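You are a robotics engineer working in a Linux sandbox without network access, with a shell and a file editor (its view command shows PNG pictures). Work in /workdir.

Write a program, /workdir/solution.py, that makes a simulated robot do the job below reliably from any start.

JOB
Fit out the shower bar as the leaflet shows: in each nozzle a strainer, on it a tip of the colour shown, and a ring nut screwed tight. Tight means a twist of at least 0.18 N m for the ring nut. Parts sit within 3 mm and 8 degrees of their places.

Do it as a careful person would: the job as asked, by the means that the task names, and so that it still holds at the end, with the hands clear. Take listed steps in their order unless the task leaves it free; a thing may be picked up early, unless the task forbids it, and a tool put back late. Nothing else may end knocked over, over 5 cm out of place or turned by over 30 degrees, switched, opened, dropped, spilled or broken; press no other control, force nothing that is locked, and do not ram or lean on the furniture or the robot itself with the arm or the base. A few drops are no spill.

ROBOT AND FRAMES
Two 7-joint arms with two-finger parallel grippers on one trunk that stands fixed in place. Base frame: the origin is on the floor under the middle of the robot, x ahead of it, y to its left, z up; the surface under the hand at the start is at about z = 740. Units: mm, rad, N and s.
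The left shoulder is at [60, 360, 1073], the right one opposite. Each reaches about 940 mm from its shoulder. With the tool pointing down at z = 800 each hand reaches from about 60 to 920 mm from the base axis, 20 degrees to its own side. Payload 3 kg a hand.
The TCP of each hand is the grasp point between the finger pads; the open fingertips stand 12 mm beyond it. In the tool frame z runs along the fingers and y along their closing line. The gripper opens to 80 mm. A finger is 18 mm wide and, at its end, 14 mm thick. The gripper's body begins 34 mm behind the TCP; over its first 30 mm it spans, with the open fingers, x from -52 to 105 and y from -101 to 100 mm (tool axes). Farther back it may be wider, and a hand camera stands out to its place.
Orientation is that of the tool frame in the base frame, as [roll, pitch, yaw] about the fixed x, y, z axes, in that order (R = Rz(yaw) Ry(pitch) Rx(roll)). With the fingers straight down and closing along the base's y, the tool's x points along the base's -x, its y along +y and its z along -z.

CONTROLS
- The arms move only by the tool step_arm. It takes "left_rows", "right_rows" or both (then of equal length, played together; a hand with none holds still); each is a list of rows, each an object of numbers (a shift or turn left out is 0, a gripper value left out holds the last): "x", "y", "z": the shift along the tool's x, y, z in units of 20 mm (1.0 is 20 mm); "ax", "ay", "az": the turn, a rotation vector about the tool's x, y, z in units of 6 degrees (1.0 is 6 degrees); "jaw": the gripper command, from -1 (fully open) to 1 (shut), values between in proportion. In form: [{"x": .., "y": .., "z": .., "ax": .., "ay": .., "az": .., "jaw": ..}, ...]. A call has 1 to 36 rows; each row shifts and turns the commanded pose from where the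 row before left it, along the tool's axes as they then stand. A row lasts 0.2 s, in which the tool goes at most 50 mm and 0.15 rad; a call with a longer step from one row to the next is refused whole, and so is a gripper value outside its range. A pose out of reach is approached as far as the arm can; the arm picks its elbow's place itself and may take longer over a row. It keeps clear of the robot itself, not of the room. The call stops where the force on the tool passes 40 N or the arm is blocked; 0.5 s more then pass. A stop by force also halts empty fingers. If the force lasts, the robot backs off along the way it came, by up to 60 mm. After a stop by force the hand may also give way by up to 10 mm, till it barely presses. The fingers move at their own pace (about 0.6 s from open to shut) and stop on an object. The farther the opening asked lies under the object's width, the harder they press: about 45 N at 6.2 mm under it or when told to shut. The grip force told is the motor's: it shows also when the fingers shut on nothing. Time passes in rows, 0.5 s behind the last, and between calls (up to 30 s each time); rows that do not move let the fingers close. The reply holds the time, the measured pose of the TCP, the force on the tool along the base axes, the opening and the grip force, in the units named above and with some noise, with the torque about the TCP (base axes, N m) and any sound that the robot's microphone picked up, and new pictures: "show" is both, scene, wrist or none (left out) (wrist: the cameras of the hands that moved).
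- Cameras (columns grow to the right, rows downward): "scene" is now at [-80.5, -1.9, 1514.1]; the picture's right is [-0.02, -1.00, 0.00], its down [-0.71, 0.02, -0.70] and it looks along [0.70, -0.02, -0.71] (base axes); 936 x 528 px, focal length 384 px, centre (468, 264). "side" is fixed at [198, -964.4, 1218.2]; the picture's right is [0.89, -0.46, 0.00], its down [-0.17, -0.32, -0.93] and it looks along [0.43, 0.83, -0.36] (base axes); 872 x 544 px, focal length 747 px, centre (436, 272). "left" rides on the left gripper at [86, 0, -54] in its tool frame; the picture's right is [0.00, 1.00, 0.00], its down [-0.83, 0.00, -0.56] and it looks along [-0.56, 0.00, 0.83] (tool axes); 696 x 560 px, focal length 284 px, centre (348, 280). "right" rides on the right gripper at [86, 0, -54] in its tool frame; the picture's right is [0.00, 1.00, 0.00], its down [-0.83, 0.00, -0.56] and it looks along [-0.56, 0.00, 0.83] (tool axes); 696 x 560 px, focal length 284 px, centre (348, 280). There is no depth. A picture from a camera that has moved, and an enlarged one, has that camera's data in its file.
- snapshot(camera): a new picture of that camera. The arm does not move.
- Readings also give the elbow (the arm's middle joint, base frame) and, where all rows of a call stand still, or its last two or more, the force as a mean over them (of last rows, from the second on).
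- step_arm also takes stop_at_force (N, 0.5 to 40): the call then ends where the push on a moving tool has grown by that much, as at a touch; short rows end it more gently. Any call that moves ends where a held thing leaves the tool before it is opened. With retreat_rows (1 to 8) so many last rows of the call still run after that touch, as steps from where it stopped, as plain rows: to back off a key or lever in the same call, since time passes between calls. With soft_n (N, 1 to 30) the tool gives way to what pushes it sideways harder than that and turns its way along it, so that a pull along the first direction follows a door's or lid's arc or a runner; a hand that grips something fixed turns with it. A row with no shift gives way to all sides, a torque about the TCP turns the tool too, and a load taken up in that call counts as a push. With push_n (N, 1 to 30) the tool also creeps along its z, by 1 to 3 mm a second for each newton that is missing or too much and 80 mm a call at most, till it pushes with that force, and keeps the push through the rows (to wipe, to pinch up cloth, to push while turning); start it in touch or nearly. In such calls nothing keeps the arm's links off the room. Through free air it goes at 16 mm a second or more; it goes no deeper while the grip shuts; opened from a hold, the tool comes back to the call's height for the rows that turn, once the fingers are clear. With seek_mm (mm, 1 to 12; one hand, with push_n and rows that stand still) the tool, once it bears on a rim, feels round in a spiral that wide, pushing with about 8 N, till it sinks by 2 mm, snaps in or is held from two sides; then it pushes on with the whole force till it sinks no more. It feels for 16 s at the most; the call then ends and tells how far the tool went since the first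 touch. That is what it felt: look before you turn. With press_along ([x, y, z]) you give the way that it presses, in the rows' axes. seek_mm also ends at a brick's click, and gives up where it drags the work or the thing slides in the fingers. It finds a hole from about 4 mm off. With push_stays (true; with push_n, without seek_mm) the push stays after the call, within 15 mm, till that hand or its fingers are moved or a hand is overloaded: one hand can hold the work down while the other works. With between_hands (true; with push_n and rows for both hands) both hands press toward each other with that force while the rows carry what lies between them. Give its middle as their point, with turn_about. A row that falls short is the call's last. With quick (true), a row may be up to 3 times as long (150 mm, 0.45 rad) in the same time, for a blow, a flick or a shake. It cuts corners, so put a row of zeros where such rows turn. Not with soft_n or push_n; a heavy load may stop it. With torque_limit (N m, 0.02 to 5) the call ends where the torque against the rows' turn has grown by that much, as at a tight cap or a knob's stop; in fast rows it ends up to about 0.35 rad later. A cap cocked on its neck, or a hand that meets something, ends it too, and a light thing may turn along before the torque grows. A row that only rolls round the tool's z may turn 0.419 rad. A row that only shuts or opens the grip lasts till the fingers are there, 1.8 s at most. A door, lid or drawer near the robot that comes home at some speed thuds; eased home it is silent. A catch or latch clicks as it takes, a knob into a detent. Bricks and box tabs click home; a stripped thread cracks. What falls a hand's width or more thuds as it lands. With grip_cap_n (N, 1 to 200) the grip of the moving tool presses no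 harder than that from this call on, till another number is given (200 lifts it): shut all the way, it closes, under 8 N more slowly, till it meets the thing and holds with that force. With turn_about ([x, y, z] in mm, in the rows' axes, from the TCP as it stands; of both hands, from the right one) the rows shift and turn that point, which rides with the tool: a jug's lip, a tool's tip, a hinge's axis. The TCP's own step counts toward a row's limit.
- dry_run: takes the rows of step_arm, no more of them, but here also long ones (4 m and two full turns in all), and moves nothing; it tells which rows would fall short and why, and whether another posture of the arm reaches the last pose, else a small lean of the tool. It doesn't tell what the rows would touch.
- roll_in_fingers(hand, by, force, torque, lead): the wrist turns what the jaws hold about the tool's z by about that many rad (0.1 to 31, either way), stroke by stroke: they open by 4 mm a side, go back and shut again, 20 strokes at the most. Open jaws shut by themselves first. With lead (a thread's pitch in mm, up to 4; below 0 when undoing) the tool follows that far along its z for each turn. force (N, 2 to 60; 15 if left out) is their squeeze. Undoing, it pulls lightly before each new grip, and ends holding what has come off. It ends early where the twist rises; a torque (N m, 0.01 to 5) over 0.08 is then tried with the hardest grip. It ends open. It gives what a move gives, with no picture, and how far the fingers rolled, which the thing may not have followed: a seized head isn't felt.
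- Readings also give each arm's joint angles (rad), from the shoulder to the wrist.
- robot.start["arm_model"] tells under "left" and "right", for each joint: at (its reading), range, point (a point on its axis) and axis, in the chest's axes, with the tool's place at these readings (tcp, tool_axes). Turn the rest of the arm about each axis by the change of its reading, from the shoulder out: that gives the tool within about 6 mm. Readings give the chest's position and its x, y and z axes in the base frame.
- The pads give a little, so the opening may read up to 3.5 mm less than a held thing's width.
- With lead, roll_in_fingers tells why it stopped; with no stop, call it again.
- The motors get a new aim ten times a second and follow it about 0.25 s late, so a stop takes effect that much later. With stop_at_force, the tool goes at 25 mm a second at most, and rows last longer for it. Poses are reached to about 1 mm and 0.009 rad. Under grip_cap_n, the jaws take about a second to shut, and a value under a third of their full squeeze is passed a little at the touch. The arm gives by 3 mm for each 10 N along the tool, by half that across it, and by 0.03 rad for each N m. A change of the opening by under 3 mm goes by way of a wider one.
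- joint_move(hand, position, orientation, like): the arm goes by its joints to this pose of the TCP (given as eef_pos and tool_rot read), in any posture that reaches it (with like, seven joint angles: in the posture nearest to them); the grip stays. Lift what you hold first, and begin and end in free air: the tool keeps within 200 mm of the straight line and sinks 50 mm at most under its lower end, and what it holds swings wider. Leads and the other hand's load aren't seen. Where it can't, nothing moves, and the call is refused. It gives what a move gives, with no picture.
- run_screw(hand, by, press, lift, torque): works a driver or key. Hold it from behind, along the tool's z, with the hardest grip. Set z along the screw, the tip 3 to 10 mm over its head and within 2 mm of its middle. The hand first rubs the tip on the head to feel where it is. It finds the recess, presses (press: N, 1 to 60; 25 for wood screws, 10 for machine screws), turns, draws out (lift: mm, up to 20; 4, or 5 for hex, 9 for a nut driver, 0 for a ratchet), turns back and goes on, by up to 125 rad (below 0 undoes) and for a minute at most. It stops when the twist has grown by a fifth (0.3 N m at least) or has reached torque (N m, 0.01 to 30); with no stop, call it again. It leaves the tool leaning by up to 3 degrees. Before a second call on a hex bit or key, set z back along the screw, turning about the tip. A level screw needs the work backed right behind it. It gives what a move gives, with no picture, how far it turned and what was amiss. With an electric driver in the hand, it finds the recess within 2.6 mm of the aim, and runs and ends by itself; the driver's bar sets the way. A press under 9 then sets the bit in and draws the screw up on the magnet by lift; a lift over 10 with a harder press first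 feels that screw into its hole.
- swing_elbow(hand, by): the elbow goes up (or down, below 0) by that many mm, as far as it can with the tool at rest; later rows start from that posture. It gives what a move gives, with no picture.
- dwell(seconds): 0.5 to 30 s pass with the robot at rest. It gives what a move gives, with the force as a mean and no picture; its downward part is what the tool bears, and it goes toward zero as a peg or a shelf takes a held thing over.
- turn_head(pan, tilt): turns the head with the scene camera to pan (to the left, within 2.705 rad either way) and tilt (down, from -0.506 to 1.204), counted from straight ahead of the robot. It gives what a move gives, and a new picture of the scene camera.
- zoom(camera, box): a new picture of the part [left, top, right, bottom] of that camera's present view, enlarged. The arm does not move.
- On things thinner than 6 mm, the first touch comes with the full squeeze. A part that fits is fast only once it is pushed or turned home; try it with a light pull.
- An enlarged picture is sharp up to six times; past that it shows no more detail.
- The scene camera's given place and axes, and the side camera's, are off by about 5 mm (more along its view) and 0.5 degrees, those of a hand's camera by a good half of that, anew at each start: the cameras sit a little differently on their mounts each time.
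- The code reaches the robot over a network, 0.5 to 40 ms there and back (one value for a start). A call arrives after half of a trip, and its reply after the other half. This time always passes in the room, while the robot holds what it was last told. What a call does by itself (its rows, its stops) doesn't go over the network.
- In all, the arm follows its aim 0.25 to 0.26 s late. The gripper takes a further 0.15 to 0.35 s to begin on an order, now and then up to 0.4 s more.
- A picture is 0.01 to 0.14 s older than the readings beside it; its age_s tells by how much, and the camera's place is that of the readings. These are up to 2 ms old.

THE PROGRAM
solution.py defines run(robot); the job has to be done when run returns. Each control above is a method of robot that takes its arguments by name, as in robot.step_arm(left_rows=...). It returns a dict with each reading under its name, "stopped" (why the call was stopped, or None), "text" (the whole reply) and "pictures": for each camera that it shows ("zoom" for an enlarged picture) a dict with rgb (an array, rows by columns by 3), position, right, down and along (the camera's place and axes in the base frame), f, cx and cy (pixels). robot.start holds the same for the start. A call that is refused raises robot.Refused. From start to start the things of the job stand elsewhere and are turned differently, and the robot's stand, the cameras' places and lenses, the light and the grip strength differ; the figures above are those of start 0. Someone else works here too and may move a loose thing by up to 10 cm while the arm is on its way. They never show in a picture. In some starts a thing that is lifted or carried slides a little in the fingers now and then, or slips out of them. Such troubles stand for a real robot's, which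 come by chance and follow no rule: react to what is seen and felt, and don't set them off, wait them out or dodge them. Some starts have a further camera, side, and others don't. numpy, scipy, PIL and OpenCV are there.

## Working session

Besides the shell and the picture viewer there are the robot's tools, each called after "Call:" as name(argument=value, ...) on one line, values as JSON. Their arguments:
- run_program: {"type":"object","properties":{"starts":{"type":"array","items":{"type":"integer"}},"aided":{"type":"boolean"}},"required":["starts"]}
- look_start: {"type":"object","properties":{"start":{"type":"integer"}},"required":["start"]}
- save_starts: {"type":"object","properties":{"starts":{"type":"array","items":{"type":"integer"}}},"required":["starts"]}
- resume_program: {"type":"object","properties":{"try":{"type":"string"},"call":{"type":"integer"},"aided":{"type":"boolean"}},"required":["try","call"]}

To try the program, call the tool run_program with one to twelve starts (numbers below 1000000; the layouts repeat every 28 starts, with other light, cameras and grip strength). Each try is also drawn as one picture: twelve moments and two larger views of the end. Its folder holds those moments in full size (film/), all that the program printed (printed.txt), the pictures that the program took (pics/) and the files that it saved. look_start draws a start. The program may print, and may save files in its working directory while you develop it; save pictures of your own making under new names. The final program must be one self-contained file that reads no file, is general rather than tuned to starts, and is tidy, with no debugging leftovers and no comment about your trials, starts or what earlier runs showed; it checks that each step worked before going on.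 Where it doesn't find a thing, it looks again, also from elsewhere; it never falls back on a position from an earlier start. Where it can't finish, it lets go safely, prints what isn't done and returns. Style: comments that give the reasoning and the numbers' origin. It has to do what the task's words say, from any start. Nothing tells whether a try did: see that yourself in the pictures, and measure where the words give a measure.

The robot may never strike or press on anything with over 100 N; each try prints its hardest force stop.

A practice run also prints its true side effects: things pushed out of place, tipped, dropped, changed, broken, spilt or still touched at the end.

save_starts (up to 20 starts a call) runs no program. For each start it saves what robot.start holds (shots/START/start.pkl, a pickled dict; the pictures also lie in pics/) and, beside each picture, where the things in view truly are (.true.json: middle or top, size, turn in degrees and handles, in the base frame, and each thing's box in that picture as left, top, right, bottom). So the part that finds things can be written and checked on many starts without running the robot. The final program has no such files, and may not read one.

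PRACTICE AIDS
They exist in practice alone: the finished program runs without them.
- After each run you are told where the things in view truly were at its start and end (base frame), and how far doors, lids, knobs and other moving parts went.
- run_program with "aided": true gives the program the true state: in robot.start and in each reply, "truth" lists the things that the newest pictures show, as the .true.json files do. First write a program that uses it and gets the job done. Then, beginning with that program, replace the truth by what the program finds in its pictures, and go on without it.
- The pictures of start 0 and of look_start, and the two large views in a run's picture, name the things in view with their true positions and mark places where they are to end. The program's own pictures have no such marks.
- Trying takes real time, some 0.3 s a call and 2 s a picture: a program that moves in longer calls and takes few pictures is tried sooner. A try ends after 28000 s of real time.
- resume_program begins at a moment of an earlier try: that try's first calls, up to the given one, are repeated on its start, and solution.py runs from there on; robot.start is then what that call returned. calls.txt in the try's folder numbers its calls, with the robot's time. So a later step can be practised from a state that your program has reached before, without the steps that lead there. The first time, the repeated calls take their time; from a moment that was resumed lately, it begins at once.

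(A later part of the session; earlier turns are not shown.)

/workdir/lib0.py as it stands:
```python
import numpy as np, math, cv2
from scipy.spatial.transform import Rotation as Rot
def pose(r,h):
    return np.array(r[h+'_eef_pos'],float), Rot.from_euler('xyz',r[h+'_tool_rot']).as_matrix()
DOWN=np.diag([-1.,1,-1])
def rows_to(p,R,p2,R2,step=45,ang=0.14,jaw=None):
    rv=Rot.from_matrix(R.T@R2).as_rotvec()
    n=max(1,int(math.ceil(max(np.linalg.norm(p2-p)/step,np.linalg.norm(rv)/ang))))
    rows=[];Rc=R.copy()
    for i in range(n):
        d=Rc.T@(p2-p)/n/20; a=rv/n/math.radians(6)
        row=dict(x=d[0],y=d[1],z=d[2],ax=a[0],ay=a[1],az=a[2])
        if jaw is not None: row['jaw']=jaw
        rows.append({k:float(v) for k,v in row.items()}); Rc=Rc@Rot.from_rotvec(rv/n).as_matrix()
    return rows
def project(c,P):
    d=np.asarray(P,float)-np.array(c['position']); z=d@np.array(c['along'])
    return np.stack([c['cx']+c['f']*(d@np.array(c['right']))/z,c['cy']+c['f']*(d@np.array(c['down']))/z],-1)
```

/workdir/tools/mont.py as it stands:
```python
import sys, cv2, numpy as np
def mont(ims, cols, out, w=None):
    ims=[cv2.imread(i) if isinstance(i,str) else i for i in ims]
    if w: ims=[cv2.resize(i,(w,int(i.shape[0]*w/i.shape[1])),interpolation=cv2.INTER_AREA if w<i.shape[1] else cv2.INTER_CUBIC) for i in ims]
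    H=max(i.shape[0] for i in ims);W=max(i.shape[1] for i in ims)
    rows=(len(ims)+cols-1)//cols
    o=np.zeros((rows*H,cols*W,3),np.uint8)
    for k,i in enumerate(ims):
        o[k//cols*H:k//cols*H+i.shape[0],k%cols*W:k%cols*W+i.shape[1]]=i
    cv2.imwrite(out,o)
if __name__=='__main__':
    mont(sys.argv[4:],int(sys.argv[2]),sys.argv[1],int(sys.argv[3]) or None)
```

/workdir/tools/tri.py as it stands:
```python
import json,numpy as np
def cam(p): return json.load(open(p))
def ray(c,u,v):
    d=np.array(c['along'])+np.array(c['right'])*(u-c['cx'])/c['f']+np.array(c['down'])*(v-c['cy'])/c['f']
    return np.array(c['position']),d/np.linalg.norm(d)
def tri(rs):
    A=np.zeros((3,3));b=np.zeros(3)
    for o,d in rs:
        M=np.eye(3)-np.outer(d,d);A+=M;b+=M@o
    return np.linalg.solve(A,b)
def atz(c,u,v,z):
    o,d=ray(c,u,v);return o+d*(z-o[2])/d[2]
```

```bash
cd /workdir; d=$(ls -d runs/* | tail -1); cat $d/printed.txt; ls $d $d/pics
```

```text
go left [450, 450, 1050] err [ 0.7  0.7 -2.3] [-3.59 -2.    0.59] None 1.8
go left [450, 450, 1050] err [ 0.  -0.7  1. ] [0.41 0.   1.59] None 2.5
go left [450, 450, 1050] err [-0.2  0.4  1.1] [ 0.41 -0.   -0.41] None 3.2
[ 449.8  450.4 1051. ]
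[ 449.8  450.4 1051.1]
[ 449.8  450.4 1051. ]
[ 449.8  450.4 1051. ]
t: 6.8
left_eef_pos: [449.8, 450.4, 1051.0]
left_tool_rot: [-3.142, 0.0, -3.142]
left_wrist_force: [-0.9, -0.3, 0.2]
left_mean force: [0.0, -0.22, 0.11]
left_moment: [0.0, -0.04, 0.02]
left_gripper_width: 79.8
left_grip_force: 0.1
left_joint angles: [-0.035, -0.435, -0.185, 2.566, -0.091, 1.007, -0.152]
left_elbow: [-0.1, 374.2, 1393.6]
right_eef_pos: [497.7, -234.6, 1048.7]
right_tool_rot: [3.142, 0.0, -3.142]
right_wrist_force: [-0.7, 0.2, 0.4]
right_mean force: [0.03, -0.12, -0.05]
right_moment: [-0.01, -0.02, 0.01]
right_gripper_width: 80.1
right_grip_force: 0.0
right_joint angles: [0.143, -0.251, 0.131, 2.407, 0.038, 0.984, 0.248]
right_elbow: [60.3, -350.3, 1398.6]
chest position: [0.0, -0.0, 1073.1]
chest axes: [[1.0, 0.0, 0.0], [0.0, 1.0, 0.0], [0.0, 0.0, 1.0]]
head pan, tilt: [-0.023, 0.791]
go right [500, -400, 950] err [ 0.5 -0.6  0.2] [ 3.26  2.81 -1.63] None 8.3
go right [500, -400, 950] err [ 0.6 -0.5  0.4] [ 0.56  1.96 -0.63] None 9.0
424.0080305846421 235.05378633343767
go right [500, -400, 950] err [-1.1  1.4 -0.3] [ 0.13 -4.11  8.76] None 11.9
go right [500, -400, 950] err [-0.1  0.4  0.4] [ 0.11 -4.11 -1.24] None 12.6
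go right [ 768. -138.  860.] err [ 0.2 -2.7 -2.2] [-7.58  4.03 -8.58] None 14.9
go right [ 768. -138.  860.] err [ 0.7 -0.4 -1.1] [ 3.6  -4.99  3.6 ] None 15.6
go right [ 800. -138.  860.] err [-0.7 -0.4  0.1] [3.58 5.01 3.58] None 16.5
go right [ 800. -138.  860.] err [0.5 0.1 0.6] [-5.6  -2.98 -5.6 ] None 17.2
go right [ 768. -138.  860.] err [0.5 1.  0.7] [-2.67  3.38  2.39] None 19.3
go right [ 768. -138.  860.] err [-0.4 -0.6 -0.8] [6.13 0.62 1.4 ] None 20.0
go right [ 768. -138.  860.] err [ 0.7 -0.6  0.7] [-1.81 -2.87 -8.39] None 23.5
go right [ 768. -138.  860.] err [-0.4  0.2 -0.3] [-1.8  -2.88  3.61] None 24.2
go right [ 790. -170.  920.] err [-0.2  0.7  0.2] [-3.47  1.8   0.67] None 26.3
go right [ 790. -170.  920.] err [ 0.9  0.9 -0.4] [ 7.33 -0.21 -1.63] None 27.0
go right [ 768. -138.  870.] err [-1.3 -1.8  1.3] [-0.57  2.2  -0.25] None 28.5
go right [ 768. -138.  870.] err [ 0.3  0.8 -1.1] [-0.57  2.2  -0.25] None 29.2
go right [ 768. -100.  870.] err [ 0.3  0.4 -0.6] [-7.21  1.99  3.6 ] None 30.3
go right [ 768. -100.  870.] err [ 0.5 -0.3  1.1] [3.79 0.01 3.59] None 31.0
go right [ 768. -138.  835.] err [ 0.7 -0.7  0. ] [ 1.59 -2.   -4.59] None 32.0
go right [ 768. -138.  835.] err [-0.6  0.5 -0.3] [ 1.59 -2.   -4.59] None 32.8
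go right [768, -20, 880] err [-1.9 -0.6  0.1] [-1.59 -2.    1.59] None 33.9
go right [768, -20, 880] err [ 0.2  0.2 -0.1] [ 1.59 -1.    1.59] None 34.6
[0.489, 1.026, -0.077, 0.963, 0.073, 1.154, 0.417]
go right [768, 0, 880] err [-0.1  0.6 -0.5] [ 0.41 -1.    3.59] None 35.4
go right [768, 0, 880] err [0.3 0.2 0.3] [ 1.61  7.   -4.6 ] None 36.1
[0.503, 1.101, -0.072, 0.824, 0.073, 1.225, 0.452]
go right [768, 10, 880] err [ 0.  -0.7  0.5] [-8.59 -2.01  1.58] None 36.8
go right [768, 10, 880] err [-0.3  0.3 -0.9] [0.59 0.   1.59] None 37.5
[0.513, 1.127, -0.072, 0.78, 0.068, 1.236, 0.459]
go right [768, 20, 880] err [0.2 0.5 0.4] [ 0.59 -2.    1.59] None 38.2
go right [768, 20, 880] err [0.  0.4 0.1] [ 0.59 -2.    1.59] None 38.9
[0.52, 1.183, -0.068, 0.674, 0.066, 1.285, 0.473]
go right [768, 30, 880] err [-0.2 -1.  -1.4] [ 0.59 -2.   -6.59] None 39.8
go right [768, 30, 880] err [-1.4 -0.9  0. ] [1.59 4.   1.59] None 40.6
[0.518, 1.293, -0.061, 0.471, 0.065, 1.381, 0.489]
runs/004_start0:
calls.txt
film
film.png
log.pkl
pics
printed.txt
solution.py

runs/004_start0/pics:
000_left.json
000_left.png
000_right.json
000_right.png
000_scene.json
000_scene.png
000_side.json
000_side.png
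011_zoom.json
011_zoom.png
015_zoom.json
015_zoom.png
018_zoom.json
018_zoom.png
022_zoom.json
022_zoom.png
025_zoom.json
025_zoom.png
029_zoom.json
029_zoom.png
032_zoom.json
032_zoom.png
036_zoom.json
036_zoom.png
039_zoom.json
039_zoom.png
042_zoom.json
042_zoom.png
```

```bash
cd /workdir/runs/004_start0/pics; python3 /workdir/tools/mont.py /workdir/tmp/a.jpg 2 0 011_zoom.png 015_zoom.png;  python3 /workdir/tools/mont.py /workdir/tmp/b.jpg 4 420 0{18,22,25,29,32,36,39,42}_zoom.png
```

```text
(no output)
```

View /workdir/tmp/a.jpg

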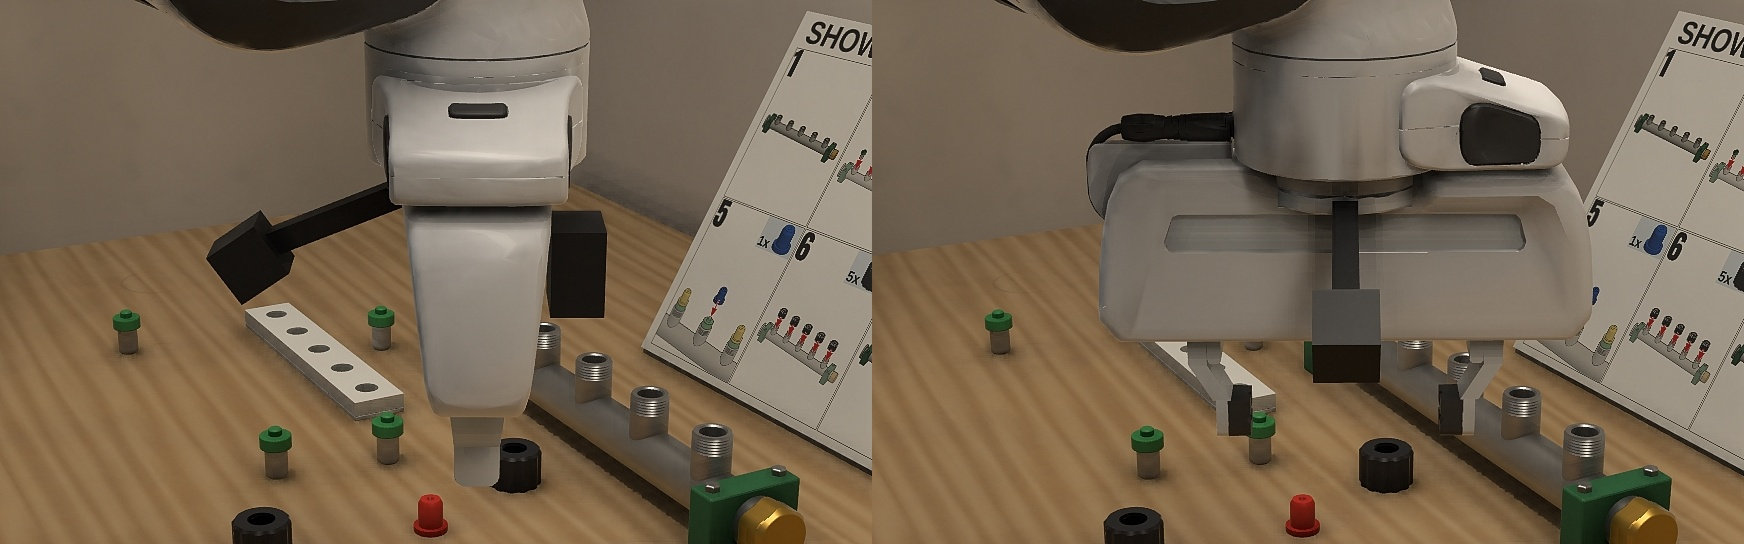

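View /workdir/tmp/b.jpg

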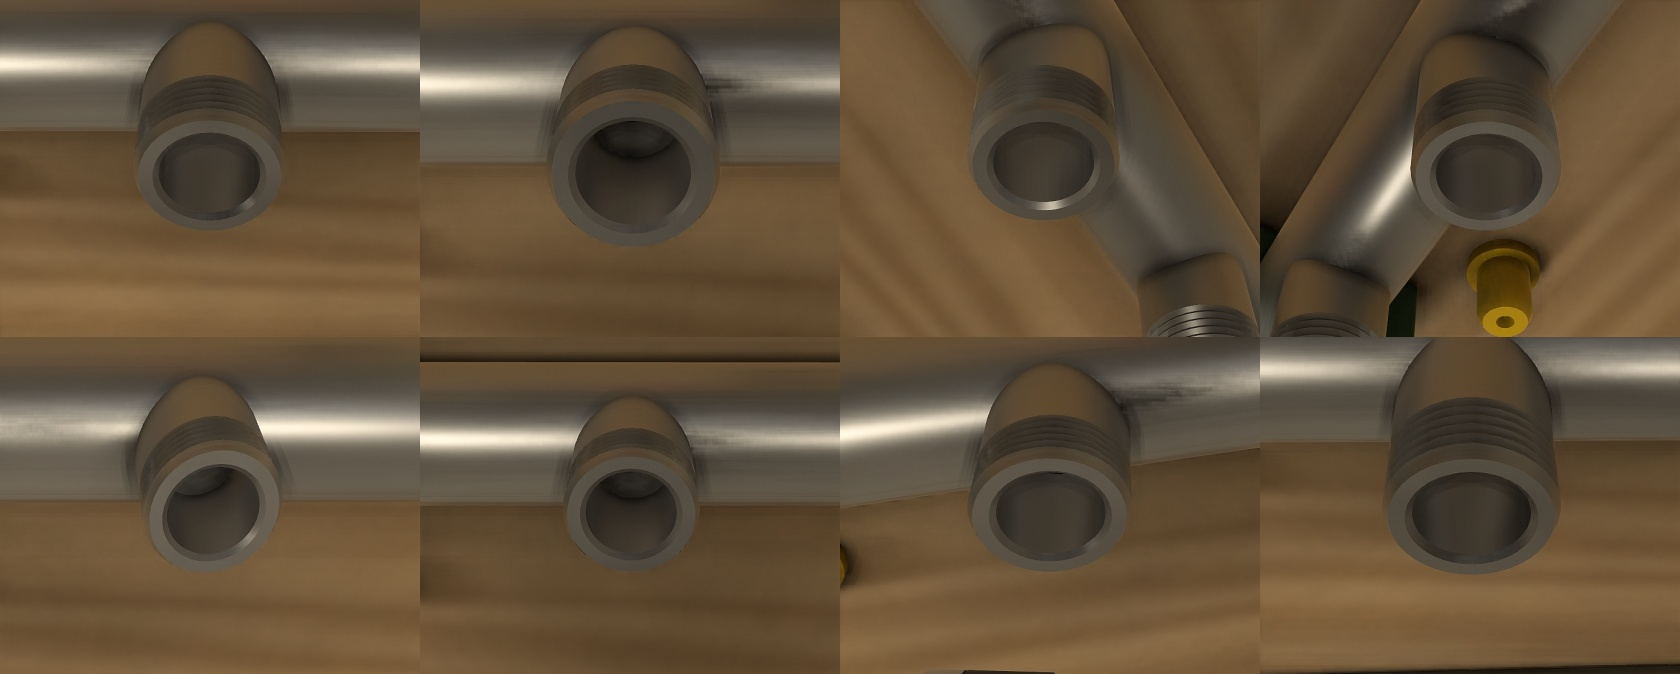

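```bash
cd /workdir; python3 -c "
import sys;sys.path.insert(0,'tools')
from tri import *
from lib0 import *
np.set_printoptions(precision=1,suppress=True)
P='runs/004_start0/pics/'
a=cam(P+'011_zoom.json');b=cam(P+'015_zoom.json')
def onplane(c,R,p,u,v,ax,val):
    o,d=ray(c,u,v);o=R.T@(o-p);d=R.T@d
    return o+d*(val-o[ax])/d[ax]
R=Rot.from_euler('z',-27.5,degrees=True).as_matrix()@DOWN;p=np.array([500.6,-400.5,950.4])
for n,u,v,y in [('fingertip',455,485,-54),('fingertip',498,485,-54),('body bottom',430,415,-95),('bb',526,415,-95),('body top',405,210,-90),('bt',551,210,-90),('cam low',243,303,-13),('cam far',207,258,-13),('camtop',262,211,-13),('camnear',292,272,-13),('stalk',283,252,-5),('stalk',400,205,-5),('box',551,317,-15),('box',605,317,-15),('box',607,212,-15),('box',607,212,-30),('box',605,317,-30),('link7',368,150,0),('link7',588,120,0)]:
    print(n,onplane(a,R,p,u,v,1,y))
R=Rot.from_euler('z',62.5,degrees=True).as_matrix()@DOWN;p=np.array([499.9,-399.6,950.4])
for n,u,v,x in [('ftip',1218,434,9),('ftip',1248,434,9),('ftip',1438,434,9),('ftip',1473,434,9),('pad top',1250,386,9),('knee',1217,400,9),('root',1188,345,10),('root',1220,345,10),('body',1110,338,20),('body',1580,338,20),('body',1100,300,20),('body',1592,300,20),('cam',1312,345,105),('cam',1380,345,105),('cam',1380,382,88),('stalk',1333,288,80),('stalk',1359,288,80),('knob',1568,150,0),('knob',1568,168,20),('cable',1087,150,0),('cable',1120,115,0)]:
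    print(n,onplane(b,R,p,u-872,v,0,x))
"
cat lib0.py > solution.py; cat >> solution.py <<'E'
def run(robot):
    r=robot.start
    np.set_printoptions(precision=2,suppress=True)
    h='right'
    cp,cR=pose(r,h)
    def go(p2,R2=DOWN,extra=0,**k):
        nonlocal r,cp,cR
        p2=np.array(p2,float)
        r=robot.step_arm(**{h+'_rows':rows_to(cp,cR,p2,R2)+[{}]*extra},**k)
        cp,cR=p2,R2
        p,R=pose(r,h)
        print('go',p2,'err',p-p2,Rot.from_matrix(R@R2.T).as_rotvec()*1000,r['stopped'],r['t'],r['right_joint angles'])
    go([760,-138,860],extra=3)
    go([760,-138,860])
    for i in range(1,9): go([760+.25*i,-138,860])
    for i in range(7,-1,-1): go([760+.25*i,-138,860])
    for i in range(1,7): go([760,-138+.3*i,860])
    for i in range(1,7): go([760,-136,860-3*i])
    for i in range(1,7): go([760,-136,860],Rot.from_euler('y',0.002*i).as_matrix()@DOWN)
E
```

```text
fingertip [ 10.6 -54.   14.8]
fingertip [ -6.5 -54.   14.8]
body bottom [ 19.5 -95.  -33.2]
bb [-15.5 -95.  -33.2]
body top [  27.8  -90.  -109.2]
bt [ -23.3  -90.  -109.2]
cam low [ 97.3 -13.  -47.6]
cam far [110.9 -13.  -66.9]
camtop [ 87.8 -13.  -86.6]
camnear [ 76.8 -13.  -61. ]
stalk [ 81.   -5.  -66.9]
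stalk [ 32.9  -5.  -86.8]
box [-28.5 -15.  -42.3]
box [-50.6 -15.  -42.3]
box [-50.  -15.  -86.8]
box [-48.6 -30.  -91.1]
box [-49.2 -30.  -47.7]
link7 [  45.7    0.  -108.3]
link7 [ -42.5   -0.  -120.6]
ftip [ 9.  56.  12.8]
ftip [ 9.  43.3 12.8]
ftip [  9.  -37.3  12.8]
ftip [  9.  -52.2  12.8]
pad top [ 9.  42.  -9.2]
knee [ 9.  56.  -2.8]
root [ 10.   67.4 -28. ]
root [ 10.   54.1 -28. ]
body [ 20.   98.1 -34.8]
body [ 20.  -93.4 -34.8]
body [ 20.  101.3 -51.2]
body [ 20.  -97.4 -51.2]
cam [105.   14.6 -64.1]
cam [105.   -9.4 -64.1]
cam [ 88.  -10.  -43.1]
stalk [ 80.    7.2 -76.8]
stalk [ 80.   -2.3 -76.8]
knob [   0.   -87.4 -108.2]
knob [  20.   -84.9 -105.9]
cable [   0.   106.3 -108.2]
cable [   0.    92.3 -122.5]
```

Call:
run_program(starts=[0])

```text
start 0: the program ran to its end; ended at 27 s after 36 calls; force stops 0; side effects: none; picture: runs/005_start0/film.png
truly, at the start (base frame, mm): nozzle strainer middle [534.0, 267.0, 758.0], turned 77.0 degrees; nozzle tip middle [669.0, -251.0, 751.0], turned 43.0 degrees; nozzle strainer middle [805.0, 192.0, 758.0], turned 105.0 degrees; nozzle tip middle [822.0, -215.0, 751.0], turned 76.0 degrees; nozzle strainer middle [721.0, 179.0, 758.0], turned 11.0 degrees; nozzle tip middle [561.0, -183.0, 751.0], turned 93.0 degrees; nozzle strainer middle [632.0, -23.0, 758.0], turned -17.0 degrees; nozzle tip middle [583.0, -389.0, 751.0], turned -26.0 degrees; nozzle strainer middle [555.0, -9.0, 758.0], turned -176.0 degrees; nozzle tip middle [612.0, -130.0, 751.0], turned 180.0 degrees; ring nut middle [745.0, -536.0, 753.0], turned 43.0 degrees; ring nut middle [505.0, -113.0, 753.0], turned -178.0 degrees; ring nut middle [694.0, -93.0, 753.0], turned 174.0 degrees; ring nut middle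 [750.0, -319.0, 753.0], turned 160.0 degrees; ring nut middle [662.0, -372.0, 753.0], turned -31.0 degrees; strainer holder middle [660.0, 165.0, 747.0], turned -90.0 degrees
truly, at the end (base frame, mm): nozzle strainer middle [534.0, 267.0, 758.0], turned 77.0 degrees; nozzle tip middle [669.0, -251.0, 751.0], turned 43.0 degrees; nozzle strainer middle [805.0, 192.0, 758.0], turned 105.0 degrees; nozzle tip middle [822.0, -215.0, 751.0], turned 76.0 degrees; nozzle strainer middle [721.0, 179.0, 758.0], turned 11.0 degrees; nozzle tip middle [561.0, -183.0, 751.0], turned 93.0 degrees; nozzle strainer middle [632.0, -23.0, 758.0], turned -17.0 degrees; nozzle tip middle [583.0, -389.0, 751.0], turned -26.0 degrees; nozzle strainer middle [555.0, -9.0, 758.0], turned -176.0 degrees; nozzle tip middle [612.0, -130.0, 751.0], turned 180.0 degrees; ring nut middle [745.0, -536.0, 753.0], turned 43.0 degrees; ring nut middle [505.0, -113.0, 753.0], turned -178.0 degrees; ring nut middle [694.0, -93.0, 753.0], turned 174.0 degrees; ring nut middle [750.0, -319.0, 753.0], turned 160.0 degrees; ring nut middle [662.0, -372.0, 753.0], turned -31.0 degrees; leaflet middle [1007.0, -137.0, 873.0], turned -88.0 degrees
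860.  ] err [-0.65  0.3  -0.3 ] [-0.41  0.   -0.41] None 14.0 [0.222, 0.826, 0.115, 1.381, -0.105, 0.941, 0.36]
go [ 760. -138.  860.] err [-0.2  0.2 -0.1] [-0.41  0.   -0.41] None 14.7 [0.222, 0.827, 0.115, 1.379, -0.105, 0.941, 0.36]
go [ 760.  -137.7  860. ] err [-0.2 -0.1 -0.1] [-0.41  0.   -0.41] None 15.4 [0.222, 0.827, 0.115, 1.379, -0.105, 0.941, 0.36]
go [ 760.  -137.4  860. ] err [ 0.2  0.5 -0.1] [-0.41  0.   -0.41] None 16.1 [0.223, 0.827, 0.115, 1.377, -0.105, 0.942, 0.361]
go [ 760.  -137.1  860. ] err [ 0.2  0.1 -0.1] [-0.41  0.   -0.41] None 16.8 [0.223, 0.827, 0.115, 1.377, -0.105, 0.942, 0.361]
go [ 760.  -136.8  860. ] err [-0.2  1.1 -1.1] [-0.41  0.   -0.41] None 17.5 [0.225, 0.831, 0.115, 1.375, -0.105, 0.942, 0.363]
go [ 760.  -136.5  860. ] err [-0.2  0.7 -0.9] [-0.41  0.   -0.41] None 18.2 [0.223, 0.831, 0.115, 1.375, -0.105, 0.942, 0.363]
go [ 760.  -136.2  860. ] err [-0.2  0.4 -1. ] [-0.41  0.   -0.41] None 18.9 [0.223, 0.831, 0.115, 1.375, -0.105, 0.942, 0.363]
go [ 760. -136.  857.] err [ 0.9  0.7 -0.9] [-0.41  0.   -0.41] None 19.6 [0.225, 0.84, 0.113, 1.367, -0.105, 0.941, 0.363]
go [ 760. -136.  854.] err [-0.1  0.5 -0.2] [-0.41  0.   -0.41] None 20.3 [0.225, 0.84, 0.113, 1.374, -0.105, 0.935, 0.363]
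go [ 760. -136.  851.] err [-0.2  0.8 -0.1] [-0.41  0.   -0.41] None 21.0 [0.225, 0.845, 0.113, 1.374, -0.105, 0.93, 0.363]
go [ 760. -136.  848.] err [-0.2  0.6  0.7] [-0.41  0.   -0.41] None 21.7 [0.225, 0.848, 0.113, 1.374, -0.106, 0.927, 0.363]
go [ 760. -136.  845.] err [-0.2  0.7  0.4] [-0.41  0.   -0.41] None 22.4 [0.227, 0.853, 0.112, 1.372, -0.106, 0.922, 0.365]
go [ 760. -136.  842.] err [-0.2  0.6  0.3] [-0.41  0.   -0.41] None 23.1 [0.227, 0.859, 0.112, 1.372, -0.106, 0.916, 0.365]
go [ 760. -136.  860.] err [-0.4  0.6  1.3] [-0.41 -2.   -0.41] None 23.9 [0.225, 0.827, 0.113, 1.375, -0.103, 0.944, 0.363]
go [ 760. -136.  860.] err [-0.4  0.8  0.1] [-0.41 -4.   -0.41] None 24.6 [0.225, 0.829, 0.113, 1.375, -0.103, 0.944, 0.363]
go [ 760. -136.  860.] err [-0.4  0.8  0.3] [ 0.41  3.   -0.41] None 25.3 [0.225, 0.834, 0.115, 1.363, -0.101, 0.958, 0.361]
go [ 760. -136.  860.] err [-0.4  0.8  0.2] [ 0.41  1.   -0.41] None 26.0 [0.225, 0.834, 0.115, 1.363, -0.101, 0.958, 0.361]
go [ 760. -136.  860.] err [-0.4  0.8  0.2] [ 0.41 -1.   -0.41] None 26.7 [0.225, 0.834, 0.115, 1.363, -0.101, 0.958, 0.361]
go [ 760. -136.  860.] err [-0.4  0.8  0.2] [ 0.41 -3.   -0.41] None 27.4 [0.225, 0.834, 0.115, 1.363, -0.101, 0.958, 0.361]
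```

```bash
cd /workdir; d=$(ls -d runs/* | tail -1); head -26 $d/printed.txt
```

```text
go [ 760. -138.  860.] err [ 1.6 -0.1  0.3] [-0.41  0.   -0.41] None 2.8 [0.222, 0.831, 0.115, 1.37, -0.105, 0.946, 0.36]
go [ 760. -138.  860.] err [1.6 0.  0.5] [-0.41  0.   -0.41] None 3.5 [0.222, 0.831, 0.115, 1.37, -0.105, 0.948, 0.36]
go [ 760.25 -138.    860.  ] err [ 1.35 -0.1   0.5 ] [-0.41  0.   -0.41] None 4.2 [0.222, 0.831, 0.115, 1.37, -0.105, 0.948, 0.36]
go [ 760.5 -138.   860. ] err [1.1 0.  0.5] [-0.41  0.   -0.41] None 4.9 [0.222, 0.831, 0.115, 1.37, -0.105, 0.948, 0.36]
go [ 760.75 -138.    860.  ] err [0.85 0.   0.5 ] [-0.41  0.   -0.41] None 5.6 [0.222, 0.831, 0.115, 1.37, -0.105, 0.948, 0.36]
go [ 761. -138.  860.] err [ 0.5  0.  -0.4] [-0.41  0.   -0.41] None 6.3 [0.222, 0.833, 0.115, 1.368, -0.105, 0.946, 0.36]
go [ 761.25 -138.    860.  ] err [ 0.25  0.   -0.3 ] [-0.41  0.   -0.41] None 7.0 [0.222, 0.833, 0.115, 1.37, -0.105, 0.946, 0.36]
go [ 761.5 -138.   860. ] err [ 0.   0.  -0.3] [-0.41  0.   -0.41] None 7.7 [0.222, 0.833, 0.115, 1.37, -0.105, 0.946, 0.36]
go [ 761.75 -138.    860.  ] err [-0.25  0.   -0.3 ] [-0.41  0.   -0.41] None 8.4 [0.222, 0.833, 0.115, 1.37, -0.105, 0.946, 0.36]
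go [ 762. -138.  860.] err [-0.5  0.  -0.3] [-0.41  0.   -0.41] None 9.1 [0.222, 0.833, 0.115, 1.37, -0.105, 0.946, 0.36]
go [ 761.75 -138.    860.  ] err [-0.25  0.   -0.3 ] [-0.41  0.   -0.41] None 9.8 [0.222, 0.833, 0.115, 1.37, -0.105, 0.946, 0.36]
go [ 761.5 -138.   860. ] err [ 0.   1.1 -0.2] [-0.41  0.   -0.41] None 10.5 [0.223, 0.834, 0.115, 1.367, -0.105, 0.946, 0.36]
go [ 761.25 -138.    860.  ] err [ 0.25  1.   -0.3 ] [-0.41  0.   -0.41] None 11.2 [0.223, 0.834, 0.115, 1.367, -0.105, 0.946, 0.36]
go [ 761. -138.  860.] err [-0.4 -0.1 -0.4] [-0.41  0.   -0.41] None 11.9 [0.222, 0.829, 0.115, 1.375, -0.105, 0.942, 0.36]
go [ 760.75 -138.    860.  ] err [-0.05  0.2   0.5 ] [-0.41  0.   -0.41] None 12.6 [0.222, 0.827, 0.115, 1.375, -0.105, 0.944, 0.36]
go [ 760.5 -138.   860. ] err [0.2 0.2 0.6] [-0.41  0.   -0.41] None 13.3 [0.222, 0.827, 0.115, 1.375, -0.105, 0.944, 0.36]
go [ 760.25 -138.    860.  ] err [-0.65  0.3  -0.3 ] [-0.41  0.   -0.41] None 14.0 [0.222, 0.826, 0.115, 1.381, -0.105, 0.941, 0.36]
go [ 760. -138.  860.] err [-0.2  0.2 -0.1] [-0.41  0.   -0.41] None 14.7 [0.222, 0.827, 0.115, 1.379, -0.105, 0.941, 0.36]
go [ 760.  -137.7  860. ] err [-0.2 -0.1 -0.1] [-0.41  0.   -0.41] None 15.4 [0.222, 0.827, 0.115, 1.379, -0.105, 0.941, 0.36]
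go [ 760.  -137.4  860. ] err [ 0.2  0.5 -0.1] [-0.41  0.   -0.41] None 16.1 [0.223, 0.827, 0.115, 1.377, -0.105, 0.942, 0.361]
go [ 760.  -137.1  860. ] err [ 0.2  0.1 -0.1] [-0.41  0.   -0.41] None 16.8 [0.223, 0.827, 0.115, 1.377, -0.105, 0.942, 0.361]
go [ 760.  -136.8  860. ] err [-0.2  1.1 -1.1] [-0.41  0.   -0.41] None 17.5 [0.225, 0.831, 0.115, 1.375, -0.105, 0.942, 0.363]
go [ 760.  -136.5  860. ] err [-0.2  0.7 -0.9] [-0.41  0.   -0.41] None 18.2 [0.223, 0.831, 0.115, 1.375, -0.105, 0.942, 0.363]
go [ 760.  -136.2  860. ] err [-0.2  0.4 -1. ] [-0.41  0.   -0.41] None 18.9 [0.223, 0.831, 0.115, 1.375, -0.105, 0.942, 0.363]
go [ 760. -136.  857.] err [ 0.9  0.7 -0.9] [-0.41  0.   -0.41] None 19.6 [0.225, 0.84, 0.113, 1.367, -0.105, 0.941, 0.363]
go [ 760. -136.  854.] err [-0.1  0.5 -0.2] [-0.41  0.   -0.41] None 20.3 [0.225, 0.84, 0.113, 1.374, -0.105, 0.935, 0.363]
```

```bash
cd /workdir; cat > tmp/cal1.py <<'E'
import sys;sys.path.insert(0,'.');sys.path.insert(0,'tools')
import pickle,numpy as np,cv2
from lib0 import *
from mont import mont
from scipy.optimize import least_squares
from scipy.ndimage import map_coordinates,gaussian_filter
np.set_printoptions(precision=2,suppress=True)
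log=pickle.load(open('runs/004_start0/log.pkl','rb'))
N=np.array([768,-138.5,807.])
ims=[]
for tag,p,R,c in log:
    g=np.arange(-18,18,.1);X,Y=np.meshgrid(g,g)
    uv=project(c,N+np.stack([X,Y,0*X],-1)).astype(np.float32)
    im=cv2.remap(c['rgb'],uv[...,0]-.5,uv[...,1]-.5,cv2.INTER_LINEAR)
    ims.append(np.clip(im[...,::-1]*1.6,0,255).astype(np.uint8))
    M=np.stack([c['right'],c['down'],c['along']],1)
    print(tag,R.T@(c['position']-p),Rot.from_matrix(R.T@M).as_rotvec(),c['f'],c['cx'],c['cy'],c['age_s'])
mont(ims,4,'tmp/a.jpg')
E
python3 tmp/cal1.py
```

```text
a [ 85.73   0.8  -53.33] [-0.47 -0.47  1.52] 1323.7 359.7 172.7 0.048
b [ 85.85   0.42 -53.16] [-0.47 -0.47  1.52] 1323.7 364.3 462.0 0.038
c [ 85.5   -0.13 -53.43] [-0.47 -0.47  1.52] 1316.1 361.9 168.6 0.027
d [ 86.46   0.76 -53.06] [-0.47 -0.47  1.52] 1323.7 359.7 168.0 0.026
e [ 86.01   0.56 -53.4 ] [-0.47 -0.47  1.52] 1323.7 93.7 812.0 0.029
f [ 85.67   0.64 -53.29] [-0.47 -0.47  1.52] 1323.7 369.0 102.7 0.027
g [ 85.85   0.53 -53.33] [-0.47 -0.47  1.52] 1323.7 887.0 172.7 0.032
h [ 85.8    0.79 -53.07] [-0.47 -0.47  1.52] 1323.7 369.0 -14.0 0.054
```

View /workdir/tmp/a.jpg

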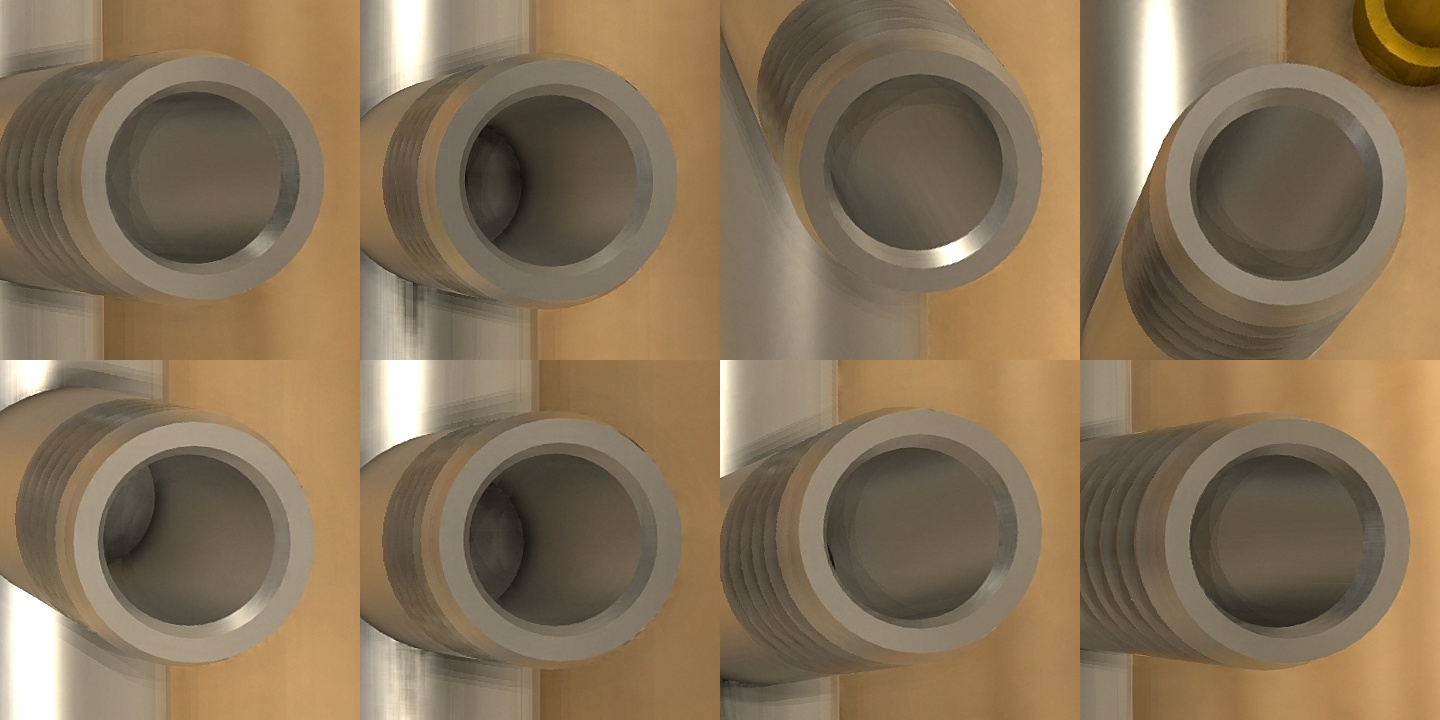

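```bash
cd /workdir; cat > tmp/cal2.py <<'E'
import sys;sys.path.insert(0,'.');sys.path.insert(0,'tools')
import pickle,numpy as np,cv2
from lib0 import *
from scipy.optimize import least_squares
from scipy.ndimage import map_coordinates,gaussian_filter
np.set_printoptions(precision=2,suppress=True,linewidth=150)
log=pickle.load(open('runs/004_start0/log.pkl','rb'))
N=np.array([768,-138.5,807.])
def edges(c,C,r,w):
    im=gaussian_filter(c['rgb'].astype(np.float32),(1,1,0))
    a=np.linspace(0,2*np.pi,72,endpoint=False);s=np.arange(-w,w+.01,.05)
    P=C+np.stack([np.cos(a)[:,None]*(r+s),np.sin(a)[:,None]*(r+s),0*a[:,None]*s],-1)
    uv=project(c,P)
    v=np.stack([map_coordinates(im[...,k],[uv[...,1]-.5,uv[...,0]-.5],order=1) for k in range(3)],-1)
    g=np.linalg.norm(np.gradient(v,axis=1),axis=-1)
    k=g.argmax(1)
    return uv[np.arange(len(a)),k],g.max(1)
cs=[(202,178),(195,180),(201,171),(206,185),(193,182),(200,180),(200,172),(207,180)]
obs=[]
for (tag,p,R,c),(u,v) in zip(log,cs):
    C=N+np.array([u/10-18,v/10-18,0])
    obs.append((edges(c,C,9.65,.5)[0],edges(c,C,12.1,.5)[0]))
def res(x,mode):
    out=[]
    for (tag,p,R,c),ob in zip(log,obs):
        M=np.stack([c['right'],c['down'],c['along']],1)
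        if mode==0: o=c['position']+R@x[:3]; Mc=R@Rot.from_rotvec(x[3:6]).as_matrix()@R.T@M
        else:
            M0=log[0][2].T@np.stack([log[0][3][k] for k in('right','down','along')],1)
            o=p+R@(np.array([86,0,-54])+x[:3]);Mc=R@Rot.from_rotvec(x[3:6]).as_matrix()@M0
        for uv,r in zip(ob,x[9:11]):
            d=np.c_[(uv-[c['cx'],c['cy']])/c['f'],np.ones(len(uv))]@Mc.T
            P=o+d*((x[8]-o[2])/d[:,2])[:,None]
            out.append(np.hypot(*(P[:,:2]-x[6:8]).T)-r)
    return np.concatenate(out)
for mode in (0,1):
    s=least_squares(res,np.r_[np.zeros(6),N,9.65,12.1],args=(mode,),loss='cauchy',f_scale=.05,x_scale=[1,1,1,.01,.01,.01,1,1,1,1,1])
    print(s.x[:3],np.degrees(s.x[3:6]),s.x[6:],np.median(abs(s.fun)),np.median(abs(s.fun.reshape(8,-1)),1)*100)
for s in range(14):
    d=pickle.load(open(f'shots/{s}/start.pkl','rb'))
    o=[]
    for h in('left','right'):
        p,R=pose(d,h);c=d['pictures'][h]
        o+=[R.T@(c['position']-p),R.T@c['along'],c['f'],c['rgb'].shape[:2]]
    c=d['pictures']['scene']
    print(s,*o,c['position'],c['f'],d['head pan, tilt'],d['chest position'])
E
python3 tmp/cal2.py
```

```text
[-2.24 -1.55  0.51] [-0.33  0.03 -0.32] [ 770.75 -139.07  808.38    9.53   11.93] 0.049209080054258614 [12.57  4.2   2.92 24.76  2.3  13.56  3.06  3.4 ]
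[-2.32 -1.17  0.41] [-0.24  0.13 -0.47] [ 770.21 -139.32  809.44    9.49   11.87] 0.03661104909599722 [23.07  2.56 52.52  2.52  2.86  2.57  2.75  3.09]
0 [ 86.4  -0.6 -53.6] [-0.56  0.    0.83] 283.6 (560, 696) [ 85.7    0.54 -53.2 ] [-0.56  0.    0.83] 283.6 (560, 696) [ -80.5   -1.9 1514.1] 383.5 [-0.023, 0.791] [0.0, -0.0, 1073.1]
1 [ 86.1   -0.47 -53.8 ] [-0.56  0.    0.83] 283.6 (560, 696) [ 86.7    0.52 -53.1 ] [-0.56  0.    0.83] 283.6 (560, 696) [ -81.   -15.4 1515.6] 398.2 [-0.182, 0.773] [-0.2, -0.1, 1072.9]
2 [ 86.1    0.32 -53.4 ] [-0.56  0.    0.83] 283.6 (560, 696) [ 86.8   -0.42 -53.1 ] [-0.56 -0.    0.83] 283.6 (560, 696) [ -80.6   -8.8 1514.7] 320.4 [-0.105, 0.784] [-0.0, 0.0, 1073.2]
3 [ 85.7   -0.09 -53.4 ] [-0.56 -0.    0.83] 283.6 (560, 696) [ 87.     0.23 -52.8 ] [-0.56  0.    0.83] 283.6 (560, 696) [ -80.7    1.  1513.5] 427.1 [0.012, 0.798] [-0.2, 0.1, 1072.8]
4 [ 86.4   -0.23 -53.5 ] [-0.56 -0.    0.83] 283.6 (560, 696) [ 85.8    0.81 -52.7 ] [-0.56  0.    0.83] 283.6 (560, 696) [ -80.7  -13.1 1515.4] 379.9 [-0.155, 0.775] [-0.0, -0.1, 1073.0]
5 [ 86.2    0.43 -53.7 ] [-0.56  0.    0.83] 283.6 (560, 696) [ 85.9   -0.64 -53.5 ] [-0.56 -0.    0.83] 283.6 (560, 696) [ -80.1   -4.1 1514.8] 340.4 [-0.049, 0.782] [-0.1, 0.1, 1073.1]
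6 [ 86.7    0.07 -53.7 ] [-0.56 -0.    0.83] 283.6 (560, 696) [ 85.2    0.36 -53.  ] [-0.56 -0.    0.83] 283.6 (560, 696) [ -82.5  -13.9 1512.6] 396.8 [-0.169, 0.808] [0.2, -0.0, 1073.1]
7 [ 86.4   -0.53 -53.5 ] [-0.56 -0.    0.83] 283.6 (560, 696) [ 85.7    0.73 -52.5 ] [-0.56  0.    0.83] 283.6 (560, 696) [ -81.9    7.9 1512.3] 414.7 [0.096, 0.813] [0.0, 0.0, 1072.8]
8 [ 85.7   -0.27 -53.7 ] [-0.56 -0.    0.83] 283.6 (560, 696) [ 86.7    0.47 -53.2 ] [-0.56 -0.    0.83] 283.6 (560, 696) [ -80.7    1.5 1513.6] 315.3 [0.017, 0.796] [0.2, 0.0, 1072.8]
9 [ 86.4    0.48 -53.6 ] [-0.56 -0.    0.83] 283.6 (560, 696) [ 86.    -0.83 -53.3 ] [-0.56 -0.    0.83] 283.6 (560, 696) [ -82.1  -14.6 1513.6] 413.9 [-0.176, 0.796] [0.0, -0.1, 1072.9]
10 [ 85.7   -0.37 -53.6 ] [-0.56  0.    0.83] 283.6 (560, 696) [ 86.3    0.77 -53.  ] [-0.56  0.    0.83] 283.6 (560, 696) [ -81.4    6.4 1512.9] 358.4 [0.077, 0.805] [-0.0, -0.1, 1073.0]
11 [ 86.1    0.42 -53.5 ] [-0.56  0.    0.83] 283.6 (560, 696) [ 87.1  -0.5 -53.2] [-0.56  0.    0.83] 283.6 (560, 696) [ -82.7   -9.1 1511.3] 336.6 [-0.112, 0.826] [-0.1, 0.0, 1072.8]
12 [ 86.     0.42 -53.6 ] [-0.56  0.    0.83] 283.6 (560, 696) [ 86.8   -0.68 -53.1 ] [-0.56  0.    0.83] 283.6 (560, 696) [ -80.3  -15.8 1517.1] 339.9 [-0.187, 0.756] [-0.1, 0.1, 1072.9]
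13 [ 86.8   -0.37 -53.5 ] [-0.56  0.    0.83] 283.6 (560, 696) [ 86.3   -0.24 -52.  ] [-0.56 -0.    0.83] 283.6 (560, 696) [ -81.3   -2.3 1512.7] 394.6 [-0.028, 0.806] [-0.1, 0.1, 1072.8]
```

```bash
cd /workdir; python3 - <<'E'
import re
s=open('tmp/cal2.py').read()
s=s.replace("""    obs.append((edges""","""    for w in (1.2,.8,.5):
        uv,g=edges(c,C,9.5,w)
        M=np.stack([c['right'],c['down'],c['along']],1);o=c['position']
        d=np.c_[(uv-[c['cx'],c['cy']])/c['f'],np.ones(len(uv))]@M.T
        P=o+d*((C[2]-o[2])/d[:,2])[:,None]
        q=least_squares(lambda x:np.hypot(*(P[:,:2]-x[:2]).T)-x[2],np.r_[C[:2],9.5],loss='cauchy',f_scale=.1);C[:2]=q.x[:2]
    print(tag,q.x,np.median(abs(q.fun)),c['position']-p-R@[86,0,-54])
    obs.append((edges""")
s=s[:s.index('for s in range(14)')]
open('tmp/cal2.py','w').write(s)
E
python3 tmp/cal2.py
```

```text
a [ 770.22 -138.79    9.7 ] 0.0087743318744673 [ 0.27  0.8  -0.67]
b [ 769.6  -138.49    9.67] 0.025214739917179152 [ 0.16  0.42 -0.84]
c [ 770.04 -139.4     9.71] 0.01359734602654239 [ 0.36  0.37 -0.57]
d [ 770.59 -138.12    9.66] 0.017000744504592546 [ 0.42  0.78 -0.94]
e [ 769.39 -138.33    9.63] 0.02213065274306736 [ 0.15  0.56 -0.58]
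f [ 770.   -138.59    9.69] 0.019435187752310235 [ 0.13  0.64 -0.77]
g [ 770.02 -139.38    9.72] 0.02159152510469653 [ 0.15  0.68 -0.51]
h [ 770.71 -138.46    9.78] 0.020986499738286923 [ 0.21  0.79 -0.93]
[-2.23 -1.56  0.49] [-0.33  0.02 -0.33] [ 770.75 -139.06  808.4     9.53   11.93] 0.052377548520461836 [11.95  4.99  2.96 24.96  2.03 13.27  3.29  4.35]
[-2.31 -1.77  0.44] [-0.2   0.09 -0.5 ] [ 770.37 -139.97  809.28    9.5    11.88] 0.04548551729278483 [20.57  3.2   2.92 42.63  2.49  2.86  2.76  7.45]
```

```bash
cd /workdir; python3 - <<'E'
s=open('tmp/cal2.py').read()
s=s[:s.index('for mode in')]+'''
a=np.linspace(0,2*np.pi,72,endpoint=False)
for mode in (0,1):
    keep=np.ones(8*144,bool)
    x=np.r_[np.zeros(6),N,9.65,12.1]
    for fs in (.5,.2,.1):
        s=least_squares(res,x,args=(mode,),loss='soft_l1',f_scale=fs,x_scale=[1,1,1,.01,.01,.01,1,1,1,1,1]);x=s.x
    print(s.x[:3],np.degrees(s.x[3:6]),s.x[6:],np.median(abs(s.fun)),np.median(abs(s.fun.reshape(8,-1)),1)*100)
    for f in s.fun.reshape(8,2,72):
        A=np.c_[np.cos(a),np.sin(a),1+0*a]
        print([least_squares(lambda x:A@x-ff,[0,0,0],loss='cauchy',f_scale=.05).x for ff in f])
'''
open('tmp/cal2.py','w').write(s)
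E
python3 tmp/cal2.py | tail -18
```

```text
[-2.15 -1.37  0.48] [-0.33 -0.01 -0.29] [ 770.74 -138.93  808.42    9.53   11.93] 0.07425055994309737 [12.53  5.    9.94 13.25  4.08 11.69  4.83  4.2 ]
[array([ 0.09, -0.17, -0.  ]), array([ 0.09, -0.17, -0.01])]
[array([ 0.03, -0.04, -0.02]), array([ 0.03, -0.04, -0.04])]
[array([-0.13, -0.06,  0.01]), array([-0.11, -0.07, -0.01])]
[array([-0.17,  0.11, -0.03]), array([-0.15,  0.1 , -0.05])]
[array([0.05, 0.04, 0.02]), array([0.06, 0.04, 0.01])]
[array([-0.02,  0.17, -0.01]), array([-0.04,  0.18, -0.02])]
[array([ 0.01, -0.08,  0.  ]), array([ 0.02, -0.08, -0.01])]
[array([0.05, 0.04, 0.02]), array([0.03, 0.05, 0.02])]
[-2.1  -1.62  0.5 ] [-0.23  0.05 -0.52] [ 770.29 -139.76  809.2     9.5    11.91] 0.07658817096338044 [17.34  3.13 16.32 23.52  3.38  5.63  4.19 10.65]
[array([-0.05, -0.24, -0.  ]), array([-0.06, -0.24, -0.02])]
[array([-0.03,  0.02, -0.01]), array([-0.03,  0.02, -0.03])]
[array([-0.19, -0.14, -0.01]), array([-0.17, -0.15, -0.04])]
[array([-0.34,  0.09, -0.  ]), array([-0.33,  0.09, -0.02])]
[array([0.02, 0.04, 0.02]), array([0.04, 0.04, 0.01])]
[array([0.08, 0.03, 0.01]), array([ 0.07,  0.04, -0.01])]
[array([ 0.05,  0.04, -0.  ]), array([ 0.06,  0.03, -0.02])]
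[array([0.16, 0.08, 0.03]), array([0.15, 0.08, 0.04])]
```

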